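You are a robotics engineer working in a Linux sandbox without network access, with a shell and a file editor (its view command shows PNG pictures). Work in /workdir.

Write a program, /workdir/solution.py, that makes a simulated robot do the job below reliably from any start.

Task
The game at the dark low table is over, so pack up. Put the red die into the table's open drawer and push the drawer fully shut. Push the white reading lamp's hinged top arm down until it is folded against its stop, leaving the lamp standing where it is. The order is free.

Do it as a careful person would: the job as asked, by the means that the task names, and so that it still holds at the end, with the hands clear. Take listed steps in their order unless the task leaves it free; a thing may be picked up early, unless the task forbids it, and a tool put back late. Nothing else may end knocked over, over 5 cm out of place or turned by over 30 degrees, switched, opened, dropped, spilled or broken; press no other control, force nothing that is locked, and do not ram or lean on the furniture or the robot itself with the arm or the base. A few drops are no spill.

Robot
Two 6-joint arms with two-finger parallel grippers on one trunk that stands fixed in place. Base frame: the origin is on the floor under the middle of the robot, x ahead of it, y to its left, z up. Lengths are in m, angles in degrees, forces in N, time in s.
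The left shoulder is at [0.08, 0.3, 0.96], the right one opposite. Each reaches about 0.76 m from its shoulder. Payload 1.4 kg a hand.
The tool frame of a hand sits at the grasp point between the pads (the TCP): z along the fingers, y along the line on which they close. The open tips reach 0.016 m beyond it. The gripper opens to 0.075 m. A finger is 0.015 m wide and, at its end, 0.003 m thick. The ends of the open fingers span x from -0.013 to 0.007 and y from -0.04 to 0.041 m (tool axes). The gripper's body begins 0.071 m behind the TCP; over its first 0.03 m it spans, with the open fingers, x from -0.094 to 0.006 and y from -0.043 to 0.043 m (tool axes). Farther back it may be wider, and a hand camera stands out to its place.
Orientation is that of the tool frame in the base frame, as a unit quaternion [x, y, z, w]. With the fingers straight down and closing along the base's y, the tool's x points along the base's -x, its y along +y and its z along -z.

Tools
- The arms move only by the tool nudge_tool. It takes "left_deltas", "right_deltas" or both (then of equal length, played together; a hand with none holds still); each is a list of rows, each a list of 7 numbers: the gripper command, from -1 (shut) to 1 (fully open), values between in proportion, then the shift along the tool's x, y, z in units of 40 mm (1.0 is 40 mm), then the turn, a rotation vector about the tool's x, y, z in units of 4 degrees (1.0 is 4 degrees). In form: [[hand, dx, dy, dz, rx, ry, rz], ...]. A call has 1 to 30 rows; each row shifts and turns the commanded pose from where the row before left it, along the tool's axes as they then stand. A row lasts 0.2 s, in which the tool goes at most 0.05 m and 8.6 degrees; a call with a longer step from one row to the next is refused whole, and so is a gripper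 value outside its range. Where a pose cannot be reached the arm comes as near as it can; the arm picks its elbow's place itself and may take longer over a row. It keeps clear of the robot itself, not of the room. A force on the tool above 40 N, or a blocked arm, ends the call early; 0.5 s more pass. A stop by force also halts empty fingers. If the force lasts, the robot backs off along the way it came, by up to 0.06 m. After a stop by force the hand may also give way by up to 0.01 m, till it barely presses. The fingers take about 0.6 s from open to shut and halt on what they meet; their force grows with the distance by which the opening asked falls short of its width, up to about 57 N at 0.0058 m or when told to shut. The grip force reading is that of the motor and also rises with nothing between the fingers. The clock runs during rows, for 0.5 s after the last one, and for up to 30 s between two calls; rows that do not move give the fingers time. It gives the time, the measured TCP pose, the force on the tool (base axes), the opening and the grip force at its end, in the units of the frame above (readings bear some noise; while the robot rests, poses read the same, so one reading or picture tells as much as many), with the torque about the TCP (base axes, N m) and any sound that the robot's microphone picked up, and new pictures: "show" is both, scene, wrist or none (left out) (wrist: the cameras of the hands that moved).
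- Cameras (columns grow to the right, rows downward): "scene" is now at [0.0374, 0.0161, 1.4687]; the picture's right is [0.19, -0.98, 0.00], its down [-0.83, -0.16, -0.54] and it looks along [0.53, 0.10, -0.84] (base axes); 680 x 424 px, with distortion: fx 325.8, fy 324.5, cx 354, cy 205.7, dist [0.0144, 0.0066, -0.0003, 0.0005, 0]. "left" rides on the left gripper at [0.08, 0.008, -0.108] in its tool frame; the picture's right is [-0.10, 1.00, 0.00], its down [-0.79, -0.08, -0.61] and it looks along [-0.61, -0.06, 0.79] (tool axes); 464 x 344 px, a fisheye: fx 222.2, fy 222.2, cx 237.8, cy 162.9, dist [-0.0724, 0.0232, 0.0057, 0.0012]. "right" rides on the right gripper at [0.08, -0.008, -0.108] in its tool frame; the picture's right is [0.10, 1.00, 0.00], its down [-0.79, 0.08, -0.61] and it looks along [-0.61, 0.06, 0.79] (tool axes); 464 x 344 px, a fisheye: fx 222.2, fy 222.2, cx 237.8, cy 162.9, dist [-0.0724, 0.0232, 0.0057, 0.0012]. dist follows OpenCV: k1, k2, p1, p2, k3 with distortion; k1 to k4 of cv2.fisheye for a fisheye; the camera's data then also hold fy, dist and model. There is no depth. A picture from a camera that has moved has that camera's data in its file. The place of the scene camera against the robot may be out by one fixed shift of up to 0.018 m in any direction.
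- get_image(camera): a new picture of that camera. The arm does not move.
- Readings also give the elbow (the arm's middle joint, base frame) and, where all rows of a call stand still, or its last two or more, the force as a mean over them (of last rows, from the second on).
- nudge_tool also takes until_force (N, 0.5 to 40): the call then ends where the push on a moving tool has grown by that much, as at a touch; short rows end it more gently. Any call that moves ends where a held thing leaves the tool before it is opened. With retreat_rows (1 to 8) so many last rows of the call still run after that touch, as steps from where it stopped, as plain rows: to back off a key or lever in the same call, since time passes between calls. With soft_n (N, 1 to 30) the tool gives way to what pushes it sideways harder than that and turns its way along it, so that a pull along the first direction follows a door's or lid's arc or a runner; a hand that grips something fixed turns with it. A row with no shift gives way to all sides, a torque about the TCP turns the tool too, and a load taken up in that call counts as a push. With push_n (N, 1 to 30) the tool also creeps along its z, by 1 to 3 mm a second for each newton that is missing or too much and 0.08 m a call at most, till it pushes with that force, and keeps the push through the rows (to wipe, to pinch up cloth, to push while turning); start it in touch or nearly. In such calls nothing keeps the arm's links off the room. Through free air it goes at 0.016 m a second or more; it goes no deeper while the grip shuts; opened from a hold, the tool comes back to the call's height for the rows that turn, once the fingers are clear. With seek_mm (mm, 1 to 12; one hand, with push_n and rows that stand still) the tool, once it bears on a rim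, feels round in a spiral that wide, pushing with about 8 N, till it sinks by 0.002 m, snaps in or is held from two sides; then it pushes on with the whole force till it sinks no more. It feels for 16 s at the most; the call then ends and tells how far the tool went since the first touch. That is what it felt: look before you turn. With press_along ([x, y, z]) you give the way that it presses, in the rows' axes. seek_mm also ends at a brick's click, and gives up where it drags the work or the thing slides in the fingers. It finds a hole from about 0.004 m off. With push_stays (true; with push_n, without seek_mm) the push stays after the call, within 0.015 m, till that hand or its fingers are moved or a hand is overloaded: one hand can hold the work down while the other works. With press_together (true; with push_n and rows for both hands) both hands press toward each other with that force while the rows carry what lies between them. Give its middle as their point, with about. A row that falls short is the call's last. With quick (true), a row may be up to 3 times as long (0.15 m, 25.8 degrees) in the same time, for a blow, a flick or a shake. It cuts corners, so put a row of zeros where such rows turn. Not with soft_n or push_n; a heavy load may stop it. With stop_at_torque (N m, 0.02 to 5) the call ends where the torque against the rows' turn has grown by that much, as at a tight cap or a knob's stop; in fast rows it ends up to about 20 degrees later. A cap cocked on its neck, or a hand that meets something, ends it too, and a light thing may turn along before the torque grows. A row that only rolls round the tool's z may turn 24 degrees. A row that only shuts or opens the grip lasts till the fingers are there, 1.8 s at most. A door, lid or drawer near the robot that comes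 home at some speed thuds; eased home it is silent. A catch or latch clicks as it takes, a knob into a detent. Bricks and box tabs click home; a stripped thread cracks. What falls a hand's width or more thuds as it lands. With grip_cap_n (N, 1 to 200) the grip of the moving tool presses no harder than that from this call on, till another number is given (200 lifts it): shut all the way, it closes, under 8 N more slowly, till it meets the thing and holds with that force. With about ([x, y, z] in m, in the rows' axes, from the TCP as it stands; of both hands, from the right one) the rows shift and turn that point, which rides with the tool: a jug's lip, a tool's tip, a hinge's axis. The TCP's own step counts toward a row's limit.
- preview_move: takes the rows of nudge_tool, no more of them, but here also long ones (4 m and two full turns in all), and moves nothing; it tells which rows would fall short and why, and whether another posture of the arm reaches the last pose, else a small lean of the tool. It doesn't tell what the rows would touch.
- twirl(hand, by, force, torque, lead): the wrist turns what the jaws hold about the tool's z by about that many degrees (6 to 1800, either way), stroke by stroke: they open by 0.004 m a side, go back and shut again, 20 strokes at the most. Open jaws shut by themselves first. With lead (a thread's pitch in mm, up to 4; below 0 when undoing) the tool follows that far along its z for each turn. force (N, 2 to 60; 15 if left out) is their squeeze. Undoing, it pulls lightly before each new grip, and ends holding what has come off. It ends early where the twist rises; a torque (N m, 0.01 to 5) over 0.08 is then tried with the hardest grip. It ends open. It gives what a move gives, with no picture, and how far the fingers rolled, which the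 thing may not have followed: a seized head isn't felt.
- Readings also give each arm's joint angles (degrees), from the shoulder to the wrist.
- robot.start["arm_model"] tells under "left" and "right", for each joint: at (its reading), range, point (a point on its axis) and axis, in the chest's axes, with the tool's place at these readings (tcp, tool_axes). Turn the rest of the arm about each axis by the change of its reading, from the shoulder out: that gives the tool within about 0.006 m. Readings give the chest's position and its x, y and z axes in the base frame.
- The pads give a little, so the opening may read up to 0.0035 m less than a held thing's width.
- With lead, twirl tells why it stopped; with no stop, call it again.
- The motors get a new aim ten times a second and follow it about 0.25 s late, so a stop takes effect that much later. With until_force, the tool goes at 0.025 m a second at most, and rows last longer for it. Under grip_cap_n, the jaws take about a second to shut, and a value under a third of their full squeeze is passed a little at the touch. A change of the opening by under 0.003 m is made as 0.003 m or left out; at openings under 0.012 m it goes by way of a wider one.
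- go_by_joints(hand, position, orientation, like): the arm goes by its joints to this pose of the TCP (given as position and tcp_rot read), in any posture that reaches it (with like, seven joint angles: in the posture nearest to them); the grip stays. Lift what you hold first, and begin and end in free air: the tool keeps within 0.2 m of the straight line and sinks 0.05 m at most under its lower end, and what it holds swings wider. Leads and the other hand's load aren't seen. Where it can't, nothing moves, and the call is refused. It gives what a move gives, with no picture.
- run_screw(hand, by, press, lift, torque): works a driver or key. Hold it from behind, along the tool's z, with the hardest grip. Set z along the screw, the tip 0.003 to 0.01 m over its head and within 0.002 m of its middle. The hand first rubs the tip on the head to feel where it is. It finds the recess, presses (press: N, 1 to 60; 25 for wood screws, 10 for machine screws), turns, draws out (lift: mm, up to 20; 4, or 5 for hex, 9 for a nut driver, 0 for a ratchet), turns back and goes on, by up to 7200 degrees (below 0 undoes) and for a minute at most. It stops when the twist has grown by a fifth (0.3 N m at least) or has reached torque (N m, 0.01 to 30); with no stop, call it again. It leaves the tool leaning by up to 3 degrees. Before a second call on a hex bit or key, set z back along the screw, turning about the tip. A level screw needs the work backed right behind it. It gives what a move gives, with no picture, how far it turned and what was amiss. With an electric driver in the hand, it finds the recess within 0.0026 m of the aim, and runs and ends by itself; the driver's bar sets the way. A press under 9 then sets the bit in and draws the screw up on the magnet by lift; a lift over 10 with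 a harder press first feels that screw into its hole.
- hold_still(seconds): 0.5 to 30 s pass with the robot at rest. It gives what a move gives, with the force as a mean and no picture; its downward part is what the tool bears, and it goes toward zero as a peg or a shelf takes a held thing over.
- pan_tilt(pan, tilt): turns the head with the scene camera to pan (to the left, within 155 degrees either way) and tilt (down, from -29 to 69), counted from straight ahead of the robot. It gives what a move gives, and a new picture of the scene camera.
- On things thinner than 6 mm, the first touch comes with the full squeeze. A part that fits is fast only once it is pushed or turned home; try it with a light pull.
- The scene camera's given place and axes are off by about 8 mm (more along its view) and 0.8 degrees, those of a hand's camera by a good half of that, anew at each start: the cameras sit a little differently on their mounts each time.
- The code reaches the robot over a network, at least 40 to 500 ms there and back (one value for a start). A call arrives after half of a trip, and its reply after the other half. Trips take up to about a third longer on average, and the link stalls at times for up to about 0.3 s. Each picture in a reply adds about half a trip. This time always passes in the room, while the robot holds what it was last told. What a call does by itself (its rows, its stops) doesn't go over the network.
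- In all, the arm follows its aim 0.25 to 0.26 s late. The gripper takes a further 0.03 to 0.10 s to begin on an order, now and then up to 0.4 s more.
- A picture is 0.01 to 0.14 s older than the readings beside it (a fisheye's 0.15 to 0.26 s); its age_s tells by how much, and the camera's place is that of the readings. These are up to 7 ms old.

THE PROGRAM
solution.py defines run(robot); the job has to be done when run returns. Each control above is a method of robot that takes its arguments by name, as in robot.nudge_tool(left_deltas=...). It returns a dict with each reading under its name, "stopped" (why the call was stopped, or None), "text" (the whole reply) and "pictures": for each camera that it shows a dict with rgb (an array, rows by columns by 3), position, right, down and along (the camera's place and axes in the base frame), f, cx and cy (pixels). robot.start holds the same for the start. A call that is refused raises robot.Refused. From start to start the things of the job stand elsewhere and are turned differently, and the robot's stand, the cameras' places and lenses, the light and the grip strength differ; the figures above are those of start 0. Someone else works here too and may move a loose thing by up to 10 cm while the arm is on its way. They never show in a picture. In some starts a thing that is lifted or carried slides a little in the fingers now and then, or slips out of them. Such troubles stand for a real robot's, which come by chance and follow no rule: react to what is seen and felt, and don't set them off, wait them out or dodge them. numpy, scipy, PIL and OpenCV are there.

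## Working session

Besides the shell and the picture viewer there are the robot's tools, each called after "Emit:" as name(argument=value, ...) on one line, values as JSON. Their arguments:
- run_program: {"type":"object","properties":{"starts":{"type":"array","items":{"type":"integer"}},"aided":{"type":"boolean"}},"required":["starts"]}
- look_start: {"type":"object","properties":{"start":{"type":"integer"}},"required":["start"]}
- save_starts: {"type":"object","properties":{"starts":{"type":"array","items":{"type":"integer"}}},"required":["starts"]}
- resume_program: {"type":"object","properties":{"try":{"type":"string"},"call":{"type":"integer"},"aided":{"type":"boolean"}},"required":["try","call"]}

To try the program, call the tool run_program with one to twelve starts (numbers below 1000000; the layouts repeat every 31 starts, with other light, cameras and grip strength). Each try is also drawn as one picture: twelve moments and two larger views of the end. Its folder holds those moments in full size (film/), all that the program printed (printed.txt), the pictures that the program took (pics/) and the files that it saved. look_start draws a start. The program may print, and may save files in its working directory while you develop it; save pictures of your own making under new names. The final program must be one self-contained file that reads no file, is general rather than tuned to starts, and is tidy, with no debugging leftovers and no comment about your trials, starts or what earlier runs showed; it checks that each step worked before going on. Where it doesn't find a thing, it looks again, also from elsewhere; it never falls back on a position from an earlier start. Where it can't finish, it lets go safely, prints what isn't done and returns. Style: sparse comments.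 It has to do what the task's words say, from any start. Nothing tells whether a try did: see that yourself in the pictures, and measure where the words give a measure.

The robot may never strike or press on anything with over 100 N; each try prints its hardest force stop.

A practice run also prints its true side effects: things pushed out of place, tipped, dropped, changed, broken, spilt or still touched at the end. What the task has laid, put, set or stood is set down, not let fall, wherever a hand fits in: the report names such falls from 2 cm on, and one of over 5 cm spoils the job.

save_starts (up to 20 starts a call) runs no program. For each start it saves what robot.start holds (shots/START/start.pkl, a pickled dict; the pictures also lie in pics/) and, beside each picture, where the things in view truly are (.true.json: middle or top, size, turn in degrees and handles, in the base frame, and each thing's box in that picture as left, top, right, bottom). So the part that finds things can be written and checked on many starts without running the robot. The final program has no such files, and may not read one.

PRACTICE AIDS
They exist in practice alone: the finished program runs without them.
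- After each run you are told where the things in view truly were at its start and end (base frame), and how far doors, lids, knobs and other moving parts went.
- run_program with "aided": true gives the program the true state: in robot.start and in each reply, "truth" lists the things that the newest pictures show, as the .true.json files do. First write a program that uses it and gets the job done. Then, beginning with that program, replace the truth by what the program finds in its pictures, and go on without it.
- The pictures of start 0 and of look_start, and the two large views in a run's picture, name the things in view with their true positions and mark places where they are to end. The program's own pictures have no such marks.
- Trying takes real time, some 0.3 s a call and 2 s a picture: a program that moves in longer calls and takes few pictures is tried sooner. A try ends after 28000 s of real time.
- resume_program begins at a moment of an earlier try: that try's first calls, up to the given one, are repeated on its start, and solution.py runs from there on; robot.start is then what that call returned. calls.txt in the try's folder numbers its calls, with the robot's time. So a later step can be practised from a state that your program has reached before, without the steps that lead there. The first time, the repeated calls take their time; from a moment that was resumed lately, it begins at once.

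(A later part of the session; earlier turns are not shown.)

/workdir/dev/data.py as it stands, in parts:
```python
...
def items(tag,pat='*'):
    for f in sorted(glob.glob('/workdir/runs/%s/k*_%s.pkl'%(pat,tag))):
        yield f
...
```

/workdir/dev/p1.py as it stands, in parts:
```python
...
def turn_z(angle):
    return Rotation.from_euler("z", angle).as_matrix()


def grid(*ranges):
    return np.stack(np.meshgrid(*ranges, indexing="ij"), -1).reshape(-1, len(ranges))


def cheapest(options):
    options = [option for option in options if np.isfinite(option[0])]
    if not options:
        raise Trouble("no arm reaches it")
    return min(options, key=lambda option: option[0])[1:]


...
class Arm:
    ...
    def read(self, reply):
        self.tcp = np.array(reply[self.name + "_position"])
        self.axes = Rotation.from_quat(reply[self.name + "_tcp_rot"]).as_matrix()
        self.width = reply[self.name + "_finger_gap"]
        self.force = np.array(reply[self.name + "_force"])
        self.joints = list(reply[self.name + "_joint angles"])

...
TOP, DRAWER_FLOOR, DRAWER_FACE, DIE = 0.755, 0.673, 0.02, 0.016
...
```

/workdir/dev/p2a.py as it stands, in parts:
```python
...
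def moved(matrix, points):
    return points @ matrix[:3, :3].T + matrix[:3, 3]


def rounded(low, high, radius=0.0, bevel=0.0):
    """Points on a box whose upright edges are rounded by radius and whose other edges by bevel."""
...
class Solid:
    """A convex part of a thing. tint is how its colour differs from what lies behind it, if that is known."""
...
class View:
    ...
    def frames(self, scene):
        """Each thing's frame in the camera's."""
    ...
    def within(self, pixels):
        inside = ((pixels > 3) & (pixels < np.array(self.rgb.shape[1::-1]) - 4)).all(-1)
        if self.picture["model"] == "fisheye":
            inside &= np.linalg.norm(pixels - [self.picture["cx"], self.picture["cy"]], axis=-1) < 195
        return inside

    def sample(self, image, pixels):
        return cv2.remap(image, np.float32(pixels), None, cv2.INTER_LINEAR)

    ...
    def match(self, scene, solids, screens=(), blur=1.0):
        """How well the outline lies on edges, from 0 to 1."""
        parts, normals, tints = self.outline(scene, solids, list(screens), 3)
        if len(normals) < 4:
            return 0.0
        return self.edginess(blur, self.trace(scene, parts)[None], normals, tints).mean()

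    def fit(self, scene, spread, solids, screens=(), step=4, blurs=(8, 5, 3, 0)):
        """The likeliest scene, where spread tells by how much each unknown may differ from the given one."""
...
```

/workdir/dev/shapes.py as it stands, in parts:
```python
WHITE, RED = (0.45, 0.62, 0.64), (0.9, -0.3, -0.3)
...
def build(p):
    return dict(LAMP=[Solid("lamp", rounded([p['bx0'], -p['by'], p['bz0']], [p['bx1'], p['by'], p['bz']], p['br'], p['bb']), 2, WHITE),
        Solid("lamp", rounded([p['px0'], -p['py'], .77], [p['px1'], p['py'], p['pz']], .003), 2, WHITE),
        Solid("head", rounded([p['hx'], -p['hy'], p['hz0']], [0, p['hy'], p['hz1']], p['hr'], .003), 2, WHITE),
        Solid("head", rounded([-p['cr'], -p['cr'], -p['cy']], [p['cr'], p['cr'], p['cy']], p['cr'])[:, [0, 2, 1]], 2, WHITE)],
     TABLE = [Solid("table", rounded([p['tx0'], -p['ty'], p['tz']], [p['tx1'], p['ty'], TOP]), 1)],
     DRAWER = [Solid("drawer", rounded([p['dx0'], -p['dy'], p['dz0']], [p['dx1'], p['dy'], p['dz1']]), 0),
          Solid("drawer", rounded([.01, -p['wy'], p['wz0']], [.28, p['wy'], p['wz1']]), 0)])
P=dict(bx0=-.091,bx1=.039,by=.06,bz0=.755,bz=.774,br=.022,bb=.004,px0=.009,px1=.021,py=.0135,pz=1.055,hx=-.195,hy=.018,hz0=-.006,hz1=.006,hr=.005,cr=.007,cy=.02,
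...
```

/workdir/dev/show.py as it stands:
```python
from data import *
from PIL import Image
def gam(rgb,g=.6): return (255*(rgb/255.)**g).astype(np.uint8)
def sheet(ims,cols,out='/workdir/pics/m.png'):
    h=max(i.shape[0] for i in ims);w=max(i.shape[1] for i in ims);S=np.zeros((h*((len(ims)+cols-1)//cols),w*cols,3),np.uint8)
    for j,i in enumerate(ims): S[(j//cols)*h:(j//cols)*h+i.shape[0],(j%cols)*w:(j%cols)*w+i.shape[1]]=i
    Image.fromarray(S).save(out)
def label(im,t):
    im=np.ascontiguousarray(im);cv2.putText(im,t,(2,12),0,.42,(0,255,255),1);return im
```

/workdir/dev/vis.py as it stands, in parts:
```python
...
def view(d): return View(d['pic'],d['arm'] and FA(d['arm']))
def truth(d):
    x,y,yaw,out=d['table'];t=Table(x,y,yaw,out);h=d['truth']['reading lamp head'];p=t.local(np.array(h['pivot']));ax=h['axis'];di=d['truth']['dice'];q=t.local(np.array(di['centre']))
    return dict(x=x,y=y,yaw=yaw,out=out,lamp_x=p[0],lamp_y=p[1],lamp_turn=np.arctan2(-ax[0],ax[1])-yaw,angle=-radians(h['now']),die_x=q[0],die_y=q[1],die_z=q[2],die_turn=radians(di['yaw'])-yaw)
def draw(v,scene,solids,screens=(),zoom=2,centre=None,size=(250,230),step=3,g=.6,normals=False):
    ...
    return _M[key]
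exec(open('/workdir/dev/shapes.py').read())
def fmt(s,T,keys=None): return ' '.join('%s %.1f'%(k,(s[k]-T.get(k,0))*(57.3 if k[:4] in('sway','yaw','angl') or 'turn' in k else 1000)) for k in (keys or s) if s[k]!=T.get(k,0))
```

View /workdir/pics/m.png

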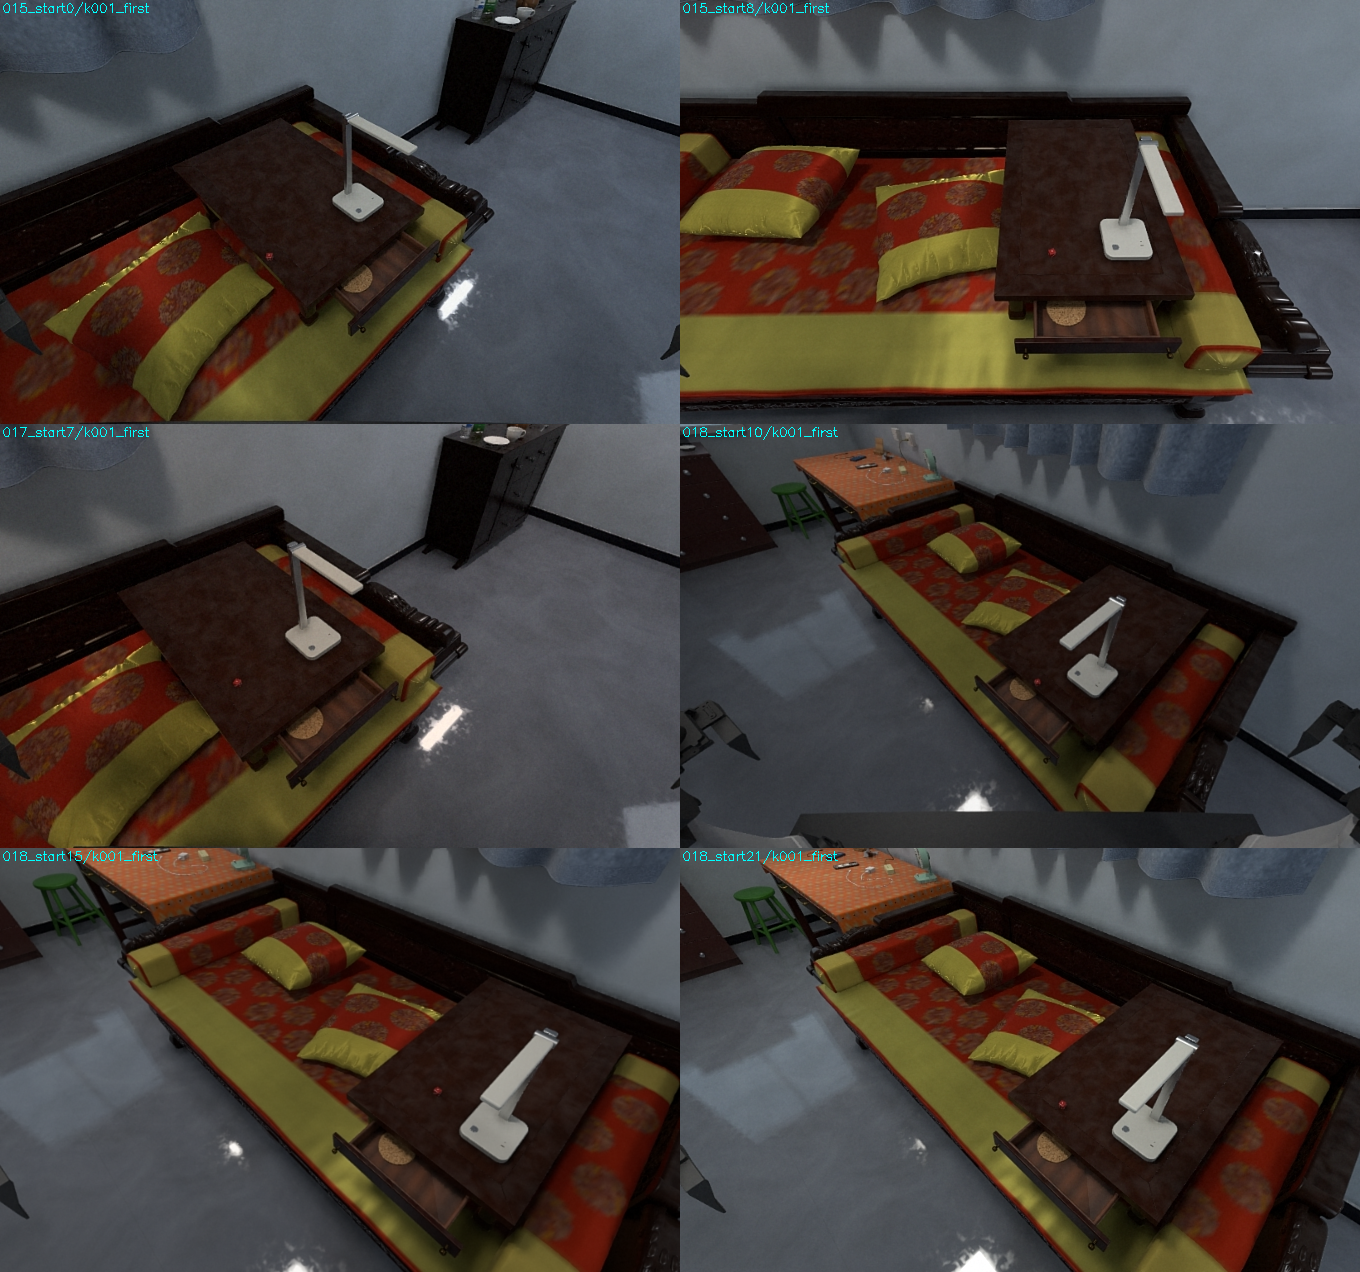

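```bash
cd /workdir/runs && for d in 018* 019* 024*; do echo "$d: $(grep '^lamp' $d/printed.txt | sed 's/lamp \[[^]]*\] //' | awk '{printf "%s (%s) ", $2, $(NF-3)" "$(NF-2)}')"; done
```

```text
018_start10: -0.0 (0.0 -0.0 |  0.0) -60.9 (60.7 t2.0) -83.5 (89.4 t1.6) -86.0 (89.9 t1.3) 
018_start15: -0.0 (0.0 -0.0 |  0.0) -60.5 (60.8 t1.8) -86.0 (88.4 t1.8) 
018_start21: -0.0 (0.0 -0.0 |  0.0) -59.8 (60.1 t1.0) -85.9 (88.6 t0.8) 
018_start26: -0.0 (0.0 -0.0 |  0.0) -59.0 (60.5 t1.6) -86.0 (88.1 t2.0) 
018_start27: -0.0 (0.0 -0.0 |  0.0) -60.7 (60.6 t1.3) -86.0 (88.7 t1.4) 
018_start6: -0.0 (0.0 -0.0 |  0.0) -60.6 (61.5 t0.9) -86.0 (88.2 t1.5) 
019_start1: -0.0 (0.0 -0.0 |  0.0) -58.2 (60.9 t1.7) -86.0 (89.2 t1.7) 
019_start14: -0.0 (0.0 -0.0 |  0.0) -0.0 (0.0 -0.0 |  0.0) -0.0 (0.0 -0.0 |  0.0) -0.0 (0.0 -0.0 |  0.0) -0.0 (0.0 -0.0 |  0.0) -0.0 (0.0 -0.0 |  0.0) 
019_start17: -0.0 (0.0 -0.0 |  0.0) -61.6 (60.5 t1.2) -86.0 (88.4 t1.1) 
019_start18: -0.0 (0.0 -0.0 |  0.0) -61.7 (62.4 t1.8) -86.0 (88.2 t1.7) 
019_start19: -0.0 (0.0 -0.0 |  0.0) -60.7 (61.4 t1.1) -85.9 (88.5 t0.8) 
019_start2: -0.0 (0.0 -0.0 |  0.0) -57.5 (61.2 t1.8) -85.8 (87.7 t1.5) 
019_start22: -0.0 (0.0 -0.0 |  0.0) -58.9 (61.1 t1.9) -81.4 (89.3 t1.6) -84.3 (89.3 t1.3) -84.9 (87.3 t0.9) 
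019_start28: -0.0 (0.0 -0.0 |  0.0) -59.3 (60.3 t1.4) -86.0 (88.4 t1.7) 
019_start38: -0.0 (0.0 -0.0 |  0.0) -58.5 (62.1 t1.5) -83.8 (87.4 t1.4) -84.8 (88.7 t0.9) 
019_start4: -0.0 (0.0 -0.0 |  0.0) -61.7 (60.9 t1.0) -85.9 (88.8 t1.1) 
019_start57: -0.0 (0.0 -0.0 |  0.0) -60.2 (61.0 t1.1) -85.8 (88.3 t1.7) 
019_start70: -0.0 (0.0 -0.0 |  0.0) -60.3 (60.2 t1.8) -86.0 (89.0 t2.0) 
024_start1: -0.0 (0.0 -0.0 |  0.0) -59.4 (61.4 t1.7) -86.0 (89.0 t1.7) 
024_start14: -0.0 (0.0 -0.0 |  0.0) -0.0 (0.0 -0.0 |  0.0) -0.0 (0.0 -0.0 |  0.0) -0.0 (0.0 -0.0 |  0.0) -0.0 (0.0 -0.0 |  0.0) -0.0 (0.0 -0.0 |  0.0) 
024_start2: -0.0 (0.0 -0.0 |  0.0) -57.7 (61.3 t1.7) -85.5 (86.1 t1.4) 
024_start22: -0.0 (0.0 -0.0 |  0.0) -59.2 (61.9 t1.8) -85.0 (88.4 t1.7) 
024_start38: -0.0 (0.0 -0.0 |  0.0) -56.9 (61.4 t1.5) -84.4 (85.9 t1.4) -85.3 (87.6 t1.5) 
```

```bash
cd /workdir/dev && cat ds.py; cat > p2b.py <<'E'


# ---- Finding the things

WOOD, PLASTIC, LACQUER = (-0.83, 0.56, 0.29), (0.5, 0.0, 0.0), (0.2, 1.6, 0.1)


def shades(rgb):
    """Brightness, red against green and green against blue, as logarithms and relative to the room's grey."""
    logs = np.log(rgb + 2)
    logs -= np.median(logs[rgb[..., 2] >= np.percentile(rgb[..., 2], 60)], 0)
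    return logs @ np.float32([[1, 1, 0], [0, -1, 1], [0, 0, -1]])


def likeness(rgb, shade, spread):
    return np.float32(np.exp(-0.5 * (((shades(rgb) - shade) / spread) ** 2).sum(-1)))


def from_above(view, image, scene, xs, ys, z, frame="table"):
    pixels = view.pixels(moved(view.frames(scene)[frame], grid(xs, ys, [z]))).reshape(len(xs), len(ys), 2)
    return view.sample(image, pixels) * view.within(pixels)


def oblongs(plan, length, width, rim, turns):
    """By turn and cell, how much more of plan lies within an oblong than in the rim around it (all in cells)."""
    span = np.arange(-int(np.hypot(length, width) / 2 + rim), int(np.hypot(length, width) / 2 + rim) + 1)
    scores = []
    for turn in turns:
        beyond = (abs(grid(span, span) @ turn_z(turn)[:2, :2]) - [length / 2, width / 2]).max(1)
        inside, around = beyond < 0, (beyond >= 0) & (beyond < rim)
        kernel = (inside / inside.sum() - 0.6 * around / around.sum()).reshape(len(span), -1)
        scores.append(cv2.filter2D(plan, -1, kernel, borderType=cv2.BORDER_CONSTANT))
    return np.array(scores)


def find_table(view):
    """The dark wooden top, taken to have its drawer at the end nearer to the robot."""
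    xs, ys, turns = np.arange(-0.2, 1.6, 0.01), np.arange(-1.2, 1.2, 0.01), radians(np.arange(0, 180, 3))
    wood = likeness(cv2.GaussianBlur(view.rgb, (0, 0), 1.5), WOOD, (0.3, 0.2, 0.2))
    scores = oblongs(from_above(view, wood, {}, xs, ys, TOP), 76, 47, 5, turns)
    k, i, j = np.unravel_index(scores.argmax(), scores.shape)
    yaw = turns[k] - np.pi * (turn_z(turns[k])[:2, 0] @ [xs[i], ys[j]] < 0)
    x, y = [xs[i], ys[j]] - 0.377 * turn_z(yaw)[:2, 0]
    return {"x": x, "y": y, "yaw": yaw}, scores.max()
E
cat > g2.py <<'E'
from vis import *
exec(open('p2b.py').read())
for f in list(items('first'))[2:]:
    d=get(f);v=view(d);T=truth(d);t0=time.time()
    s,q=find_table(v)
    print(d['name'][:12],fmt(s,T),'%.2f'%q,'%.1fs'%(time.time()-t0))
E
python3 g2.py
```

```text
from lib0 import *
import json
def load(i):
    s=pickle.load(open(f'/workdir/shots/{i}/start.pkl','rb'));T={}
    for c in ['scene','left','right']:
        for t in json.load(open(f'/workdir/shots/{i}/pics/000_{c}.true.json'))['things']: T.setdefault(t['name'],t)
    return s,T
def frame(T):
    d=T['low table drawer'];X=-A(d['axis']);X/=np.linalg.norm(X);Y=A([-X[1],X[0],0])
    o=A(d['handles']).mean(0)+X*d['now'];o[2]=0
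    return o,np.c_[X,Y,[0,0,1]]
016_start0/k x 1.6 y 1.1 0.72 0.2s
016_start8/k x -7.0 y 12.0 0.62 0.2s
017_start0/k x 1.6 y 1.1 0.72 0.2s
017_start7/k x 42.6 y 9.6 0.65 0.2s
018_start10/ x -4.4 y 22.4 0.63 0.2s
018_start15/ x 16.1 y 13.9 0.62 0.2s
018_start21/ x 6.1 y -6.6 0.60 0.2s
018_start26/ x -17.0 y 12.0 0.51 0.2s
018_start27/ x 15.6 y 4.4 0.56 0.2s
018_start6/k x 4.6 y -6.1 0.58 0.2s
019_start1/k x 12.6 y -9.4 0.71 0.2s
019_start14/ x 4.6 y -6.1 0.56 0.2s
019_start17/ x 35.6 y -57.6 0.52 0.2s
019_start18/ x 2.6 y -18.9 0.73 0.2s
019_start19/ x 21.6 y 11.1 0.71 0.2s
019_start2/k x 11.6 y 11.1 0.70 0.2s
019_start22/ x 21.6 y 2.6 0.71 0.2s
019_start28/ x 6.1 y 23.4 0.64 0.2s
019_start38/ x -7.4 y 9.6 0.70 0.2s
019_start4/k x 12.6 y -29.4 0.71 0.2s
019_start57/ x 3.0 y 2.0 0.46 0.2s
019_start70/ x 3.0 y 2.0 0.71 0.2s
024_start1/k x 2.6 y -19.4 0.71 0.2s
024_start14/ x 4.6 y -6.1 0.56 0.2s
024_start2/k x 11.6 y 11.1 0.70 0.2s
024_start22/ x 21.6 y 2.6 0.71 0.2s
024_start38/ x -7.4 y 9.6 0.70 0.2s
025_start14/ x 4.6 y -6.1 0.56 0.2s
```

```bash
cd /workdir/dev && cat >> p2b.py <<'E'


def find_lamp(view, scene):
    """The white base on the top, then the turn and the angle at which the head stands over it."""
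    white = likeness(cv2.GaussianBlur(view.rgb, (0, 0), 1.0), PLASTIC, (0.3, 0.25, 0.25))
    xs, ys, turns = np.arange(0, 0.756, 0.005), np.arange(-0.235, 0.235, 0.005), radians(np.arange(0, 90, 5))
    scores = oblongs(from_above(view, white, scene, xs, ys, 0.772), 25, 24, 4, turns)
    k, i, j = np.unravel_index(scores.argmax(), scores.shape)
    options = []
    for turn, angle in grid(turns[k] + radians(np.add.outer([-8, 0, 8], [0, 90, 180, 270]).ravel()),
                            radians(np.arange(-18, 88, 4))):
        x, y = [xs[i], ys[j]] + 0.022 * turn_z(turn)[:2, 0]
        guess = {**scene, "lamp_x": x, "lamp_y": y, "lamp_turn": turn, "angle": angle}
        options.append((-view.match(guess, LAMP, blur=3), guess))
    return cheapest(options)[0]
E
cat > g3.py <<'E'
from vis import *
exec(open('p2b.py').read())
cv2.setNumThreads(1)
import sys
S=dict(x=.025,y=.025,z=.015,yaw=.03,sway_x=.015,sway_y=.015)
ims=[]
for run in sorted(set(f.split('/')[-2] for f in items('lamp','01[789]*'))):
    f=list(items('lamp',run))[0]
    d=get(f);v=view(d);T=truth(d);t0=time.time()
    s,q=find_table(v);s=v.fit(s,S,TABLE);m0=v.match(s,TABLE)
    s=find_lamp(v,s);a=fmt(s,T,['lamp_x','lamp_y','lamp_turn','angle'])
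    s=v.fit(s,dict(lamp_x=.015,lamp_y=.015,lamp_turn=.1,angle=.1,z=.01),LAMP)
    print(d['name'][:12],'%.2f'%m0,a,'|',fmt(s,T),'%.2f'%v.match(s,LAMP),'%.1fs'%(time.time()-t0))
E
python3 g3.py
```

```text
017_start0/k 0.60 lamp_x 8.1 lamp_y 2.4 lamp_turn 8.0 angle 6.0 | x 4.6 y -13.7 yaw 0.1 z -3.5 sway_x 0.9 sway_y 0.2 lamp_x 15.5 lamp_y -3.8 lamp_turn 5.1 angle 3.7 0.70 1.2s
017_start7/k 0.62 lamp_x -17.1 lamp_y 0.4 angle -2.0 | x 14.0 y -1.9 yaw -0.9 z 11.7 sway_x 0.7 sway_y -0.1 lamp_x -13.2 lamp_y -1.9 lamp_turn 0.8 angle 1.0 0.77 1.2s
018_start10/ 0.64 lamp_x 2.9 lamp_y 0.4 angle -2.0 | x 4.3 y 21.5 yaw -0.2 z -12.9 sway_x -0.2 sway_y -0.1 lamp_x 14.1 lamp_y 2.6 lamp_turn 0.7 angle -1.6 0.76 1.1s
018_start15/ 0.68 lamp_x -17.1 lamp_y -0.3 angle -2.0 | x 20.6 y -6.8 yaw 0.8 z 4.3 sway_x 0.2 sway_y 0.3 lamp_x -9.3 lamp_y 1.1 lamp_turn -0.6 angle 1.8 0.74 1.2s
018_start21/ 0.65 lamp_x 3.3 lamp_y -0.7 angle -2.0 | x -12.4 y 15.5 yaw -0.0 z -8.5 sway_x -1.2 sway_y -0.2 lamp_x 13.9 lamp_y 1.6 lamp_turn 0.3 angle -1.8 0.76 1.2s
018_start26/ 0.59 lamp_x 7.0 lamp_y 5.0 angle -2.0 | x -30.4 y 10.8 yaw -0.0 z -2.1 sway_x 0.4 sway_y -0.7 lamp_x 16.6 lamp_y -0.8 lamp_turn -0.2 angle -1.6 0.78 1.2s
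018_start27/ 0.60 lamp_x 7.9 lamp_y 10.4 angle 2.0 | x -24.7 y 11.7 yaw 0.3 z 0.4 sway_x -0.1 sway_y -0.0 lamp_x 33.0 lamp_y 14.3 lamp_turn -0.3 angle 1.5 0.72 1.2s
018_start6/k 0.60 lamp_x -6.7 lamp_y 0.1 angle -2.0 | x 6.3 y -6.9 yaw 0.1 z -12.9 sway_x -0.8 sway_y 0.1 lamp_x 4.0 lamp_y 2.4 lamp_turn -0.4 angle 0.5 0.76 1.1s
019_start1/k 0.61 lamp_x -17.1 lamp_y 0.4 angle -2.0 | x 8.2 y -5.4 yaw -0.1 z 12.5 sway_x -0.3 sway_y -0.1 lamp_x -12.6 lamp_y 0.1 lamp_turn 0.4 angle 0.4 0.79 1.2s
019_start14/ 0.68 lamp_x -21.7 lamp_y 0.1 angle -2.0 | x 21.8 y -33.6 yaw -0.3 z 13.6 sway_x 1.1 sway_y 0.1 lamp_x -15.6 lamp_y 1.4 lamp_turn -1.0 angle 2.2 0.75 1.2s
019_start17/ 0.64 lamp_x 2.9 lamp_y 0.4 angle -2.0 | x -25.5 y 0.4 yaw -0.5 z 9.2 sway_x -1.3 sway_y -0.9 lamp_x 8.9 lamp_y 2.3 lamp_turn 0.5 angle -1.3 0.77 1.2s
019_start18/ 0.59 lamp_x 2.4 lamp_y 3.1 lamp_turn 8.0 angle 6.0 | x 11.3 y -26.2 yaw 0.4 z -11.2 sway_x 0.4 sway_y -0.1 lamp_x 11.5 lamp_y -1.1 lamp_turn 4.2 angle 3.5 0.72 1.2s
019_start19/ 0.61 lamp_x -16.7 lamp_y -0.7 angle -2.0 | x 19.2 y 18.2 yaw -0.2 z 8.2 sway_x -0.1 sway_y -0.1 lamp_x -10.8 lamp_y -4.9 lamp_turn 1.1 angle 0.4 0.74 1.2s
019_start2/k 0.58 lamp_x 3.3 lamp_y -0.7 angle -2.0 | x -6.2 y -12.4 yaw -0.2 z -1.0 sway_x 1.7 sway_y 0.0 lamp_x 16.6 lamp_y -5.7 lamp_turn 1.7 angle 0.9 0.75 1.1s
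019_start22/ 0.60 lamp_x -6.3 lamp_y -0.3 angle -2.0 | x 10.0 y -3.9 yaw 0.3 z -5.1 sway_x -0.1 sway_y -0.5 lamp_x 2.7 lamp_y -7.4 lamp_turn 1.6 angle 0.0 0.71 1.1s
019_start28/ 0.62 lamp_x -1.7 lamp_y -0.7 angle 2.0 | x -1.8 y 18.4 yaw 0.5 z -0.9 sway_x 0.3 sway_y -0.4 lamp_x 8.8 lamp_y 1.8 lamp_turn 0.1 angle -0.9 0.73 1.2s
019_start38/ 0.58 lamp_x 7.9 lamp_y 0.4 angle -2.0 | x -15.0 y -22.5 yaw 0.4 z -8.7 sway_x 1.6 sway_y 0.2 lamp_x 16.7 lamp_y -3.0 lamp_turn -0.7 angle -1.5 0.77 1.2s
019_start4/k 0.58 lamp_x 7.7 lamp_y 3.5 lamp_turn 8.0 angle 10.0 | x 4.5 y -36.9 yaw 0.2 z -9.0 sway_x 0.7 sway_y -0.5 lamp_x 15.6 lamp_y 0.6 lamp_turn 5.4 angle 5.7 0.72 1.1s
019_start57/ 0.60 lamp_x -8.0 lamp_y 0.0 angle -2.0 | x 9.6 y -5.2 yaw -0.1 z 0.6 sway_x 0.5 sway_y -0.3 lamp_x -0.2 lamp_y -2.9 lamp_turn -0.0 angle -0.4 0.78 1.2s
019_start70/ 0.55 lamp_x -8.0 lamp_y 0.0 angle -2.0 | x 5.6 y -0.2 yaw -0.1 z -3.4 sway_x 0.3 sway_y -0.1 lamp_x 2.2 lamp_y -2.4 lamp_turn 0.1 angle -0.5 0.77 1.1s
```

```bash
cd /workdir/dev && cat > g4.py <<'E'
from vis import *
exec(open('p2b.py').read())
cv2.setNumThreads(1)
S=dict(x=.025,y=.025,z=.015,yaw=.03,sway_x=.015,sway_y=.015)
ims=[]
for run in ['018_start27','019_start14','019_start38']:
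    f=list(items('lamp',run))[0]
    d=get(f);v=view(d);T=truth(d);t0=time.time()
    s,q=find_table(v);s=v.fit(s,S,TABLE)
    c=v.pixels(moved(v.frames(s)['table'],np.array([.2,0,.755])))
    ims.append(draw(v,s,TABLE,centre=c,size=(330,300),step=6))
    s=v.fit(T,S,TABLE+LAMP+DRAWER)
    ims.append(draw(v,s,TABLE+DRAWER+LAMP,centre=c,size=(330,300),step=6))
sheet(ims[::2]+ims[1::2],3)
E
python3 g4.py
```

```text
(no output)
```

View /workdir/pics/m.png

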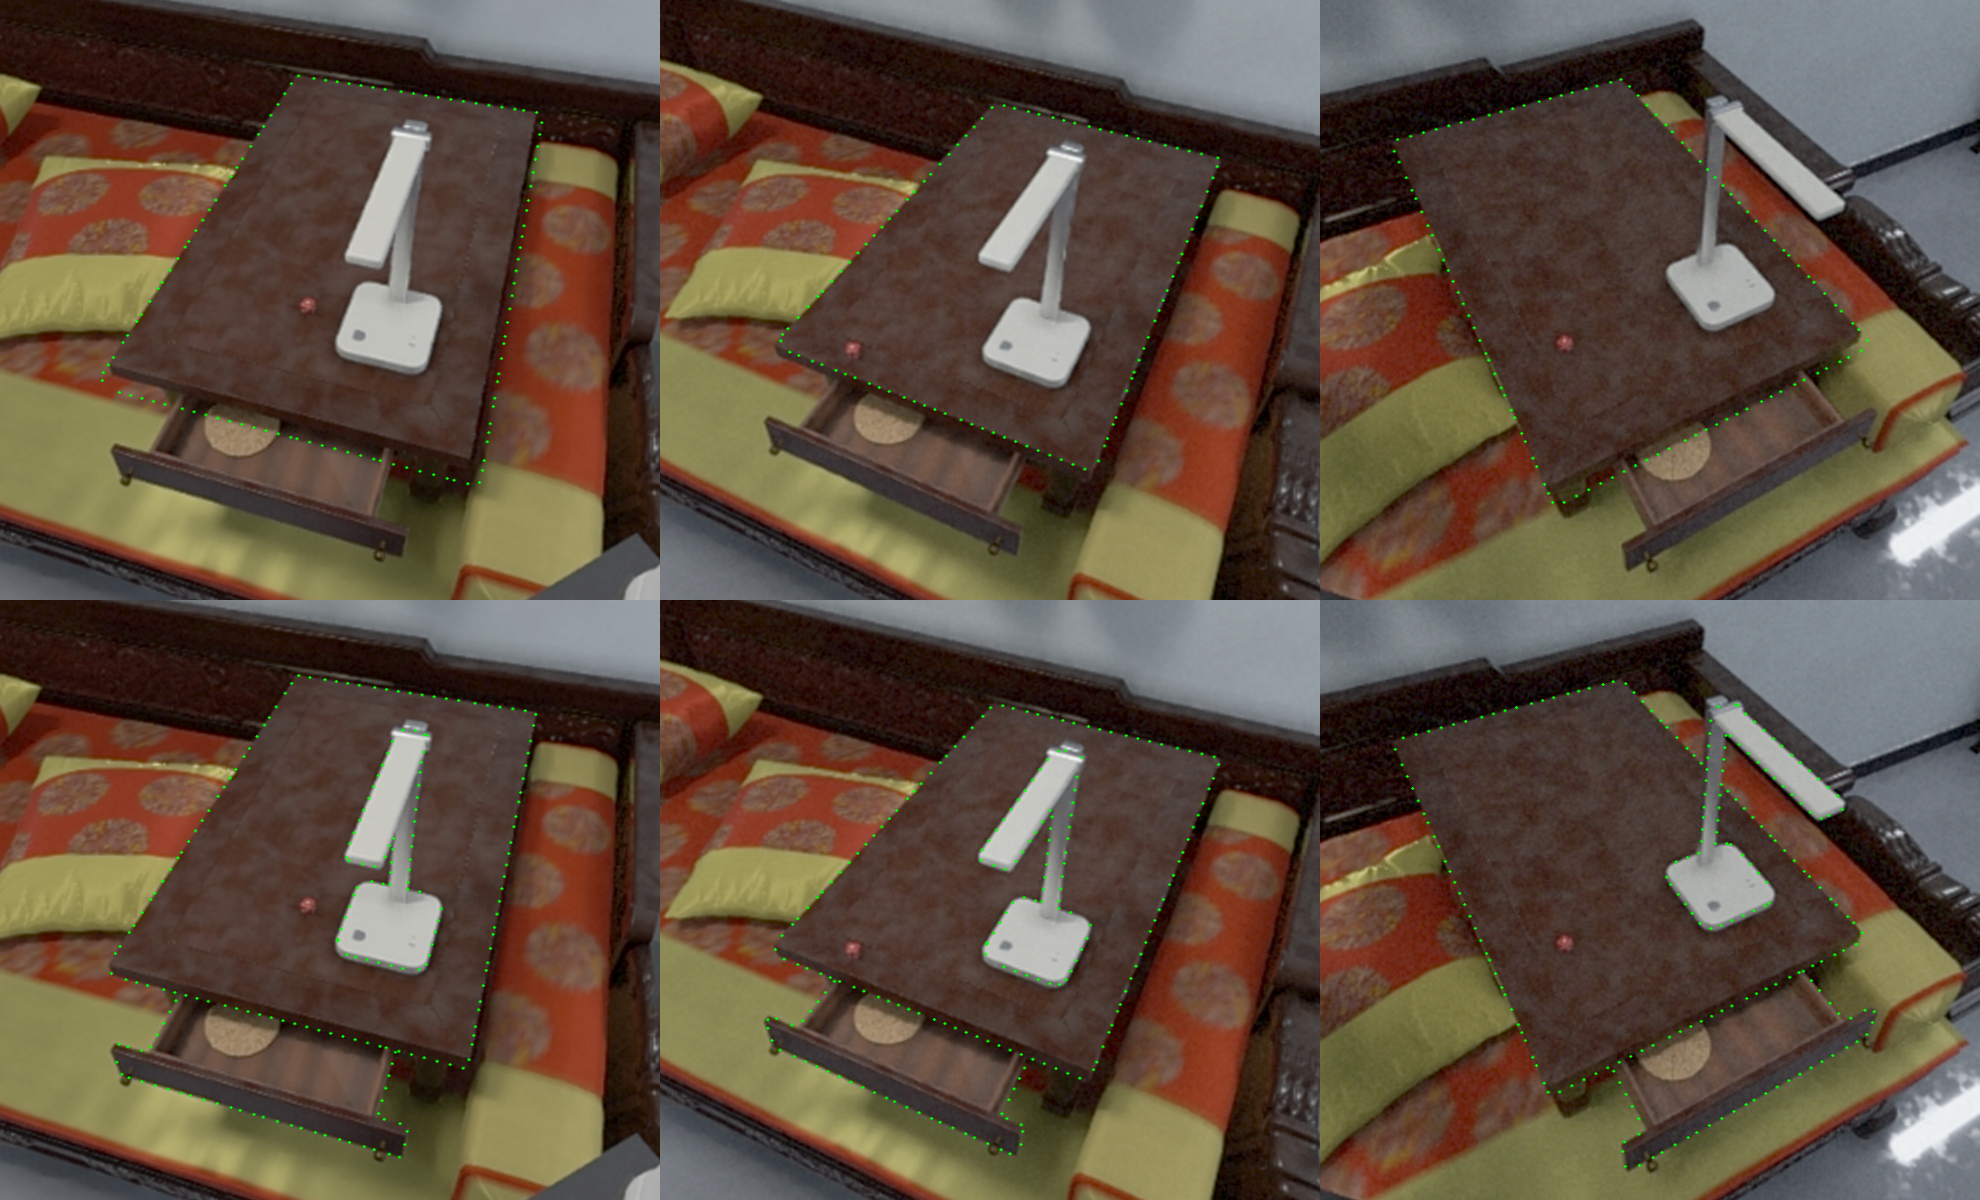

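```bash
cd /workdir/dev && python3 - <<'E'
s=open('shapes.py').read()
s=s.replace("""TABLE = [Solid("table", rounded([p['tx0'], -p['ty'], p['tz']], [p['tx1'], p['ty'], TOP]), 1)],""",
"""TABLE = [Solid("table", rounded([p['tx0'], -p['ty'], z], [p['tx1'], p['ty'], TOP]), layer) for z, layer in ((p['tz'], 1), (TOP - .001, 1.5))],""")
s=s.replace("""Solid("drawer", rounded([.01, -p['wy'], p['wz0']], [.28, p['wy'], p['wz1']]), 0)])""",
"""Solid("drawer", rounded([.01, -p['wy'], p['wz0']], [.28, p['wy'], p['wz1']]), -1)])""")
open('shapes.py','w').write(s)
E
cat > g3.py <<'E'
from vis import *
exec(open('p2b.py').read())
cv2.setNumThreads(1)
import sys
S=dict(x=.02,y=.02,z=.01,yaw=.025,sway_x=.012,sway_y=.012)
L=dict(lamp_x=.015,lamp_y=.015,lamp_turn=.1,angle=.1)
ims=[]
for run in sorted(set(f.split('/')[-2] for f in items('lamp','01[789]*'))):
    f=list(items('lamp',run))[0]
    d=get(f);v=view(d);T=truth(d);t0=time.time()
    s,q=find_table(v)
    s=cheapest([(-v.match({**s,'out':o},DRAWER,TABLE,4),{**s,'out':o}) for o in np.arange(0.03,.25,.01)])[0];o=s['out']
    s=v.fit(s,{**S,'out':.02},TABLE+DRAWER);m0=v.match(s,TABLE+DRAWER)
    s=find_lamp(v,s);a=fmt(s,T,['out'])
    s=v.fit(s,L,LAMP)
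    s=v.fit(s,{**S,**L,'out':.01},LAMP+TABLE+DRAWER,blurs=(3,0))
    print(d['name'][:12],'%.2f %.2f'%(o,m0),a,'|',fmt(s,T),'%.2f'%v.match(s,LAMP),'%.1fs'%(time.time()-t0))
E
python3 g3.py
```

```text
017_start0/k 0.11 0.55 out -11.5 | x 4.1 y -9.6 yaw 0.1 out -11.2 z 1.9 sway_x 0.7 sway_y 0.3 lamp_x 10.5 lamp_y -0.7 lamp_turn 3.9 angle 3.3 0.71 1.6s
017_start7/k 0.14 0.56 out 13.4 | x 2.7 y -17.0 yaw -0.7 out 1.7 z 8.1 sway_x 1.3 sway_y -0.4 lamp_x -0.9 lamp_y -1.7 lamp_turn -0.0 angle -0.0 0.76 1.6s
018_start10/ 0.12 0.62 out -10.1 | x -2.3 y 14.8 yaw -0.0 out -9.4 z -8.4 sway_x 0.2 sway_y -0.4 lamp_x 10.3 lamp_y 3.3 lamp_turn 0.2 angle -1.4 0.78 1.5s
018_start15/ 0.13 0.64 out 1.5 | x 6.6 y 7.1 yaw 0.7 out 1.6 z -2.1 sway_x -0.3 sway_y -0.3 lamp_x 0.1 lamp_y 0.8 lamp_turn -0.1 angle -0.4 0.74 1.6s
018_start21/ 0.12 0.64 out -8.5 | x -16.5 y 14.6 yaw 0.0 out -8.4 z -4.3 sway_x -1.1 sway_y -0.5 lamp_x 9.8 lamp_y 1.0 lamp_turn 0.4 angle -2.2 0.74 1.5s
018_start26/ 0.12 0.63 out 1.4 | x -7.5 y 8.5 yaw 0.1 out 1.5 z 1.3 sway_x 0.6 sway_y -0.4 lamp_x -1.8 lamp_y -1.6 lamp_turn -0.2 angle -0.6 0.78 1.6s
018_start27/ 0.11 0.64 out 0.2 | x 5.1 y 0.6 yaw 0.1 out 0.4 z -8.5 sway_x -0.3 sway_y -0.4 lamp_x 2.1 lamp_y 0.8 lamp_turn -0.3 angle 0.1 0.73 1.5s
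018_start6/k 0.12 0.62 out -0.0 | x 3.1 y -9.2 yaw 0.1 out 0.1 z -13.8 sway_x -0.7 sway_y -0.1 lamp_x 1.9 lamp_y 3.0 lamp_turn -0.5 angle 0.2 0.76 1.4s
019_start1/k 0.13 0.57 out 2.0 | x -2.4 y -16.4 yaw 0.0 out 2.0 z 11.1 sway_x 0.0 sway_y -0.2 lamp_x -0.9 lamp_y -1.5 lamp_turn 0.2 angle 0.2 0.78 1.6s
019_start14/ 0.11 0.64 out -0.2 | x 4.4 y -16.9 yaw -0.5 out -0.2 z 1.7 sway_x 0.6 sway_y -0.5 lamp_x 2.1 lamp_y 2.8 lamp_turn -0.6 angle 0.5 0.75 1.5s
019_start17/ 0.16 0.64 out -8.8 | x -31.8 y 0.2 yaw -0.3 out -8.8 z 10.5 sway_x -1.3 sway_y -1.1 lamp_x 10.1 lamp_y 3.2 lamp_turn 0.3 angle -1.5 0.77 1.5s
019_start18/ 0.11 0.56 out -8.6 | x 7.5 y -19.5 yaw 0.3 out -8.0 z -9.1 sway_x 0.0 sway_y -0.3 lamp_x 7.9 lamp_y -0.4 lamp_turn 2.9 angle 2.5 0.73 1.6s
019_start19/ 0.13 0.57 out 1.6 | x 10.2 y 2.7 yaw 0.2 out 1.5 z 10.5 sway_x 0.5 sway_y -0.1 lamp_x -0.7 lamp_y -3.1 lamp_turn 1.3 angle 0.9 0.73 1.6s
019_start2/k 0.11 0.54 out -11.2 | x -8.3 y -10.0 yaw -0.3 out -11.3 z 2.1 sway_x 1.5 sway_y -0.1 lamp_x 12.1 lamp_y -2.1 lamp_turn 3.8 angle 3.0 0.73 1.5s
019_start22/ 0.14 0.55 out -0.1 | x 10.7 y -5.6 yaw 0.4 out 0.4 z 0.2 sway_x -0.0 sway_y -0.4 lamp_x 0.7 lamp_y -3.2 lamp_turn 2.6 angle 1.7 0.70 1.5s
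019_start28/ 0.12 0.63 out -9.1 | x -12.6 y 22.1 yaw 0.6 out -8.8 z 1.9 sway_x 0.2 sway_y -0.9 lamp_x 9.7 lamp_y 1.3 lamp_turn 0.3 angle -2.0 0.71 1.5s
019_start38/ 0.12 0.58 out 1.8 | x -0.7 y -2.4 yaw 0.1 out 1.7 z 0.1 sway_x 0.8 sway_y 0.6 lamp_x -0.8 lamp_y -1.8 lamp_turn 0.0 angle 0.1 0.78 1.6s
019_start4/k 0.12 0.55 out -12.2 | x -4.9 y -31.3 yaw 0.1 out -11.7 z -10.7 sway_x 0.3 sway_y -1.1 lamp_x 12.7 lamp_y 1.1 lamp_turn 4.2 angle 4.4 0.74 1.4s
019_start57/ 0.12 0.63 out 1.4 | x 9.3 y -5.7 yaw -0.1 out 1.4 z 2.6 sway_x 0.5 sway_y -0.3 lamp_x -1.5 lamp_y -1.8 lamp_turn -0.1 angle -0.3 0.78 1.6s
019_start70/ 0.12 0.61 out 0.8 | x 5.3 y 0.5 yaw -0.2 out 0.8 z 0.2 sway_x 0.2 sway_y -0.1 lamp_x -0.4 lamp_y -1.1 lamp_turn 0.1 angle -0.3 0.76 1.4s
```

```bash
cd /workdir/dev && python3 - <<'E'
s=open('shapes.py').read()
s=s.replace("""TABLE = [Solid("table", rounded([p['tx0'], -p['ty'], z], [p['tx1'], p['ty'], TOP]), layer) for z, layer in ((p['tz'], 1), (TOP - .001, 1.5))],""",
"""TABLE = [Solid("table", rounded([p['tx0'], -p['ty'], p['tz']], [p['tx1'], p['ty'], TOP]), 1), Solid("table", rounded([p['tx0']-.001, -.23, TOP-.0005], [.1, .23, TOP]), 1, WHITE)],""")
open('shapes.py','w').write(s)
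E
python3 g3.py
```

```text
017_start0/k 0.11 0.59 out -11.9 | x 6.1 y -14.1 yaw 0.1 out -11.7 z 0.6 sway_x 0.9 sway_y 0.3 lamp_x 12.3 lamp_y 0.1 lamp_turn 4.7 angle 3.8 0.71 1.5s
017_start7/k 0.14 0.64 out 13.5 | x 16.2 y -4.8 yaw -0.8 out 13.2 z 11.1 sway_x 0.9 sway_y -0.0 lamp_x -11.7 lamp_y -1.8 lamp_turn 0.7 angle 1.0 0.77 1.5s
018_start10/ 0.12 0.65 out -8.9 | x 1.0 y 16.3 yaw -0.1 out -8.0 z -10.6 sway_x 0.1 sway_y -0.4 lamp_x 9.7 lamp_y 1.9 lamp_turn 0.4 angle -1.6 0.78 1.4s
018_start15/ 0.13 0.66 out 13.0 | x 20.2 y -6.5 yaw 0.8 out 12.8 z 4.2 sway_x 0.1 sway_y 0.2 lamp_x -10.7 lamp_y 0.8 lamp_turn -0.5 angle 1.6 0.74 1.5s
018_start21/ 0.12 0.66 out -8.1 | x -16.5 y 14.5 yaw 0.0 out -8.3 z -4.5 sway_x -1.1 sway_y -0.5 lamp_x 9.7 lamp_y 1.0 lamp_turn 0.4 angle -2.3 0.74 1.5s
018_start26/ 0.12 0.64 out -13.6 | x -31.9 y 12.0 yaw -0.0 out -13.1 z -3.4 sway_x 0.4 sway_y -1.1 lamp_x 11.4 lamp_y -0.4 lamp_turn -0.5 angle -2.4 0.77 1.5s
018_start27/ 0.11 0.64 out -18.5 | x -14.7 y 23.7 yaw 0.0 out -18.2 z -17.7 sway_x -1.1 sway_y -1.0 lamp_x 20.7 lamp_y 0.5 lamp_turn 0.3 angle -1.7 0.71 1.5s
018_start6/k 0.12 0.61 out 0.8 | x 19.7 y -24.2 yaw 0.2 out 14.4 z -8.5 sway_x -0.3 sway_y 0.3 lamp_x -12.1 lamp_y 2.4 lamp_turn -0.9 angle 1.4 0.77 1.4s
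019_start1/k 0.13 0.62 out 12.6 | x 10.0 y -6.3 yaw -0.1 out 12.3 z 12.2 sway_x -0.3 sway_y 0.1 lamp_x -10.2 lamp_y -1.5 lamp_turn 0.8 angle 0.9 0.79 1.5s
019_start14/ 0.11 0.63 out -20.4 | x -13.2 y 9.9 yaw -0.7 out -19.9 z -8.3 sway_x -0.4 sway_y -0.9 lamp_x 23.8 lamp_y 1.3 lamp_turn 0.3 angle -1.0 0.72 1.5s
019_start17/ 0.16 0.66 out -0.9 | x -27.3 y -1.5 yaw -0.4 out -5.8 z 9.6 sway_x -1.2 sway_y -1.0 lamp_x 7.7 lamp_y 2.3 lamp_turn 0.3 angle -1.4 0.77 1.5s
019_start18/ 0.11 0.59 out -8.8 | x 9.9 y -23.6 yaw 0.3 out -8.1 z -10.1 sway_x 0.2 sway_y -0.2 lamp_x 9.4 lamp_y 0.5 lamp_turn 4.2 angle 3.6 0.74 1.5s
019_start19/ 0.13 0.60 out 13.2 | x 24.6 y 12.7 yaw 0.0 out 13.0 z 9.2 sway_x 0.2 sway_y 0.2 lamp_x -9.7 lamp_y -3.3 lamp_turn 1.2 angle 0.6 0.74 1.4s
019_start2/k 0.11 0.59 out -11.2 | x -4.9 y -13.5 yaw -0.2 out -11.1 z 2.2 sway_x 1.7 sway_y -0.0 lamp_x 12.3 lamp_y -0.7 lamp_turn 4.4 angle 3.5 0.72 1.4s
019_start22/ 0.14 0.53 out 23.2 | x 10.5 y -3.8 yaw 0.3 out 23.4 z -1.1 sway_x -0.1 sway_y -0.5 lamp_x -0.3 lamp_y -3.4 lamp_turn 2.0 angle 1.1 0.70 1.4s
019_start28/ 0.12 0.64 out -2.7 | x -2.9 y 12.2 yaw 0.6 out -0.5 z 4.6 sway_x 0.6 sway_y -0.7 lamp_x 1.6 lamp_y 1.4 lamp_turn -0.0 angle -0.8 0.72 1.4s
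019_start38/ 0.12 0.61 out -12.5 | x -15.3 y -21.1 yaw 0.3 out -12.3 z -5.7 sway_x 1.5 sway_y 0.2 lamp_x 13.5 lamp_y -0.4 lamp_turn -0.9 angle -1.5 0.77 1.5s
019_start4/k 0.12 0.61 out -10.8 | x 0.6 y -33.4 yaw 0.1 out -10.5 z -8.6 sway_x 0.4 sway_y -0.8 lamp_x 11.9 lamp_y 2.7 lamp_turn 4.8 angle 5.2 0.73 1.3s
019_start57/ 0.12 0.64 out 1.6 | x 9.6 y -5.6 yaw -0.1 out 1.7 z 2.8 sway_x 0.5 sway_y -0.3 lamp_x -1.7 lamp_y -1.8 lamp_turn -0.2 angle -0.3 0.78 1.5s
019_start70/ 0.12 0.61 out 1.0 | x 26.7 y 0.2 yaw -0.2 out 14.4 z 5.9 sway_x 0.2 sway_y 0.5 lamp_x -13.6 lamp_y -1.6 lamp_turn 0.4 angle 0.9 0.76 1.4s
```

```bash
cd /workdir/dev && cat > g5.py <<'E'
from vis import *
exec(open('p2b.py').read())
cv2.setNumThreads(1)
S=dict(x=.02,y=.02,z=.01,yaw=.025,sway_x=.012,sway_y=.012)
ims=[]
for run in ['017_start0','018_start10','018_start27','019_start14','019_start1','019_start70','018_start21','019_start4']:
    f=list(items('lamp',run))[0]
    d=get(f);v=view(d);T=truth(d)
    s=v.fit(T,S,TABLE+LAMP+DRAWER)
    im=from_above(v,v.rgb[...,0],s,np.arange(.08,-.2,-.001),np.arange(.28,-.28,-.001),TOP)
    im=np.dstack([from_above(v,np.ascontiguousarray(v.rgb[...,c]),s,np.arange(.06,-.2,-.001),np.arange(.28,-.28,-.001),TOP) for c in range(3)])
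    im=gam(np.clip(im*1.6,0,255));im[63,:40]=im[63,-40:]=(0,255,0)
    ims.append(label(im,run))
sheet(ims,3)
E
python3 g5.py
```

```text
(no output)
```

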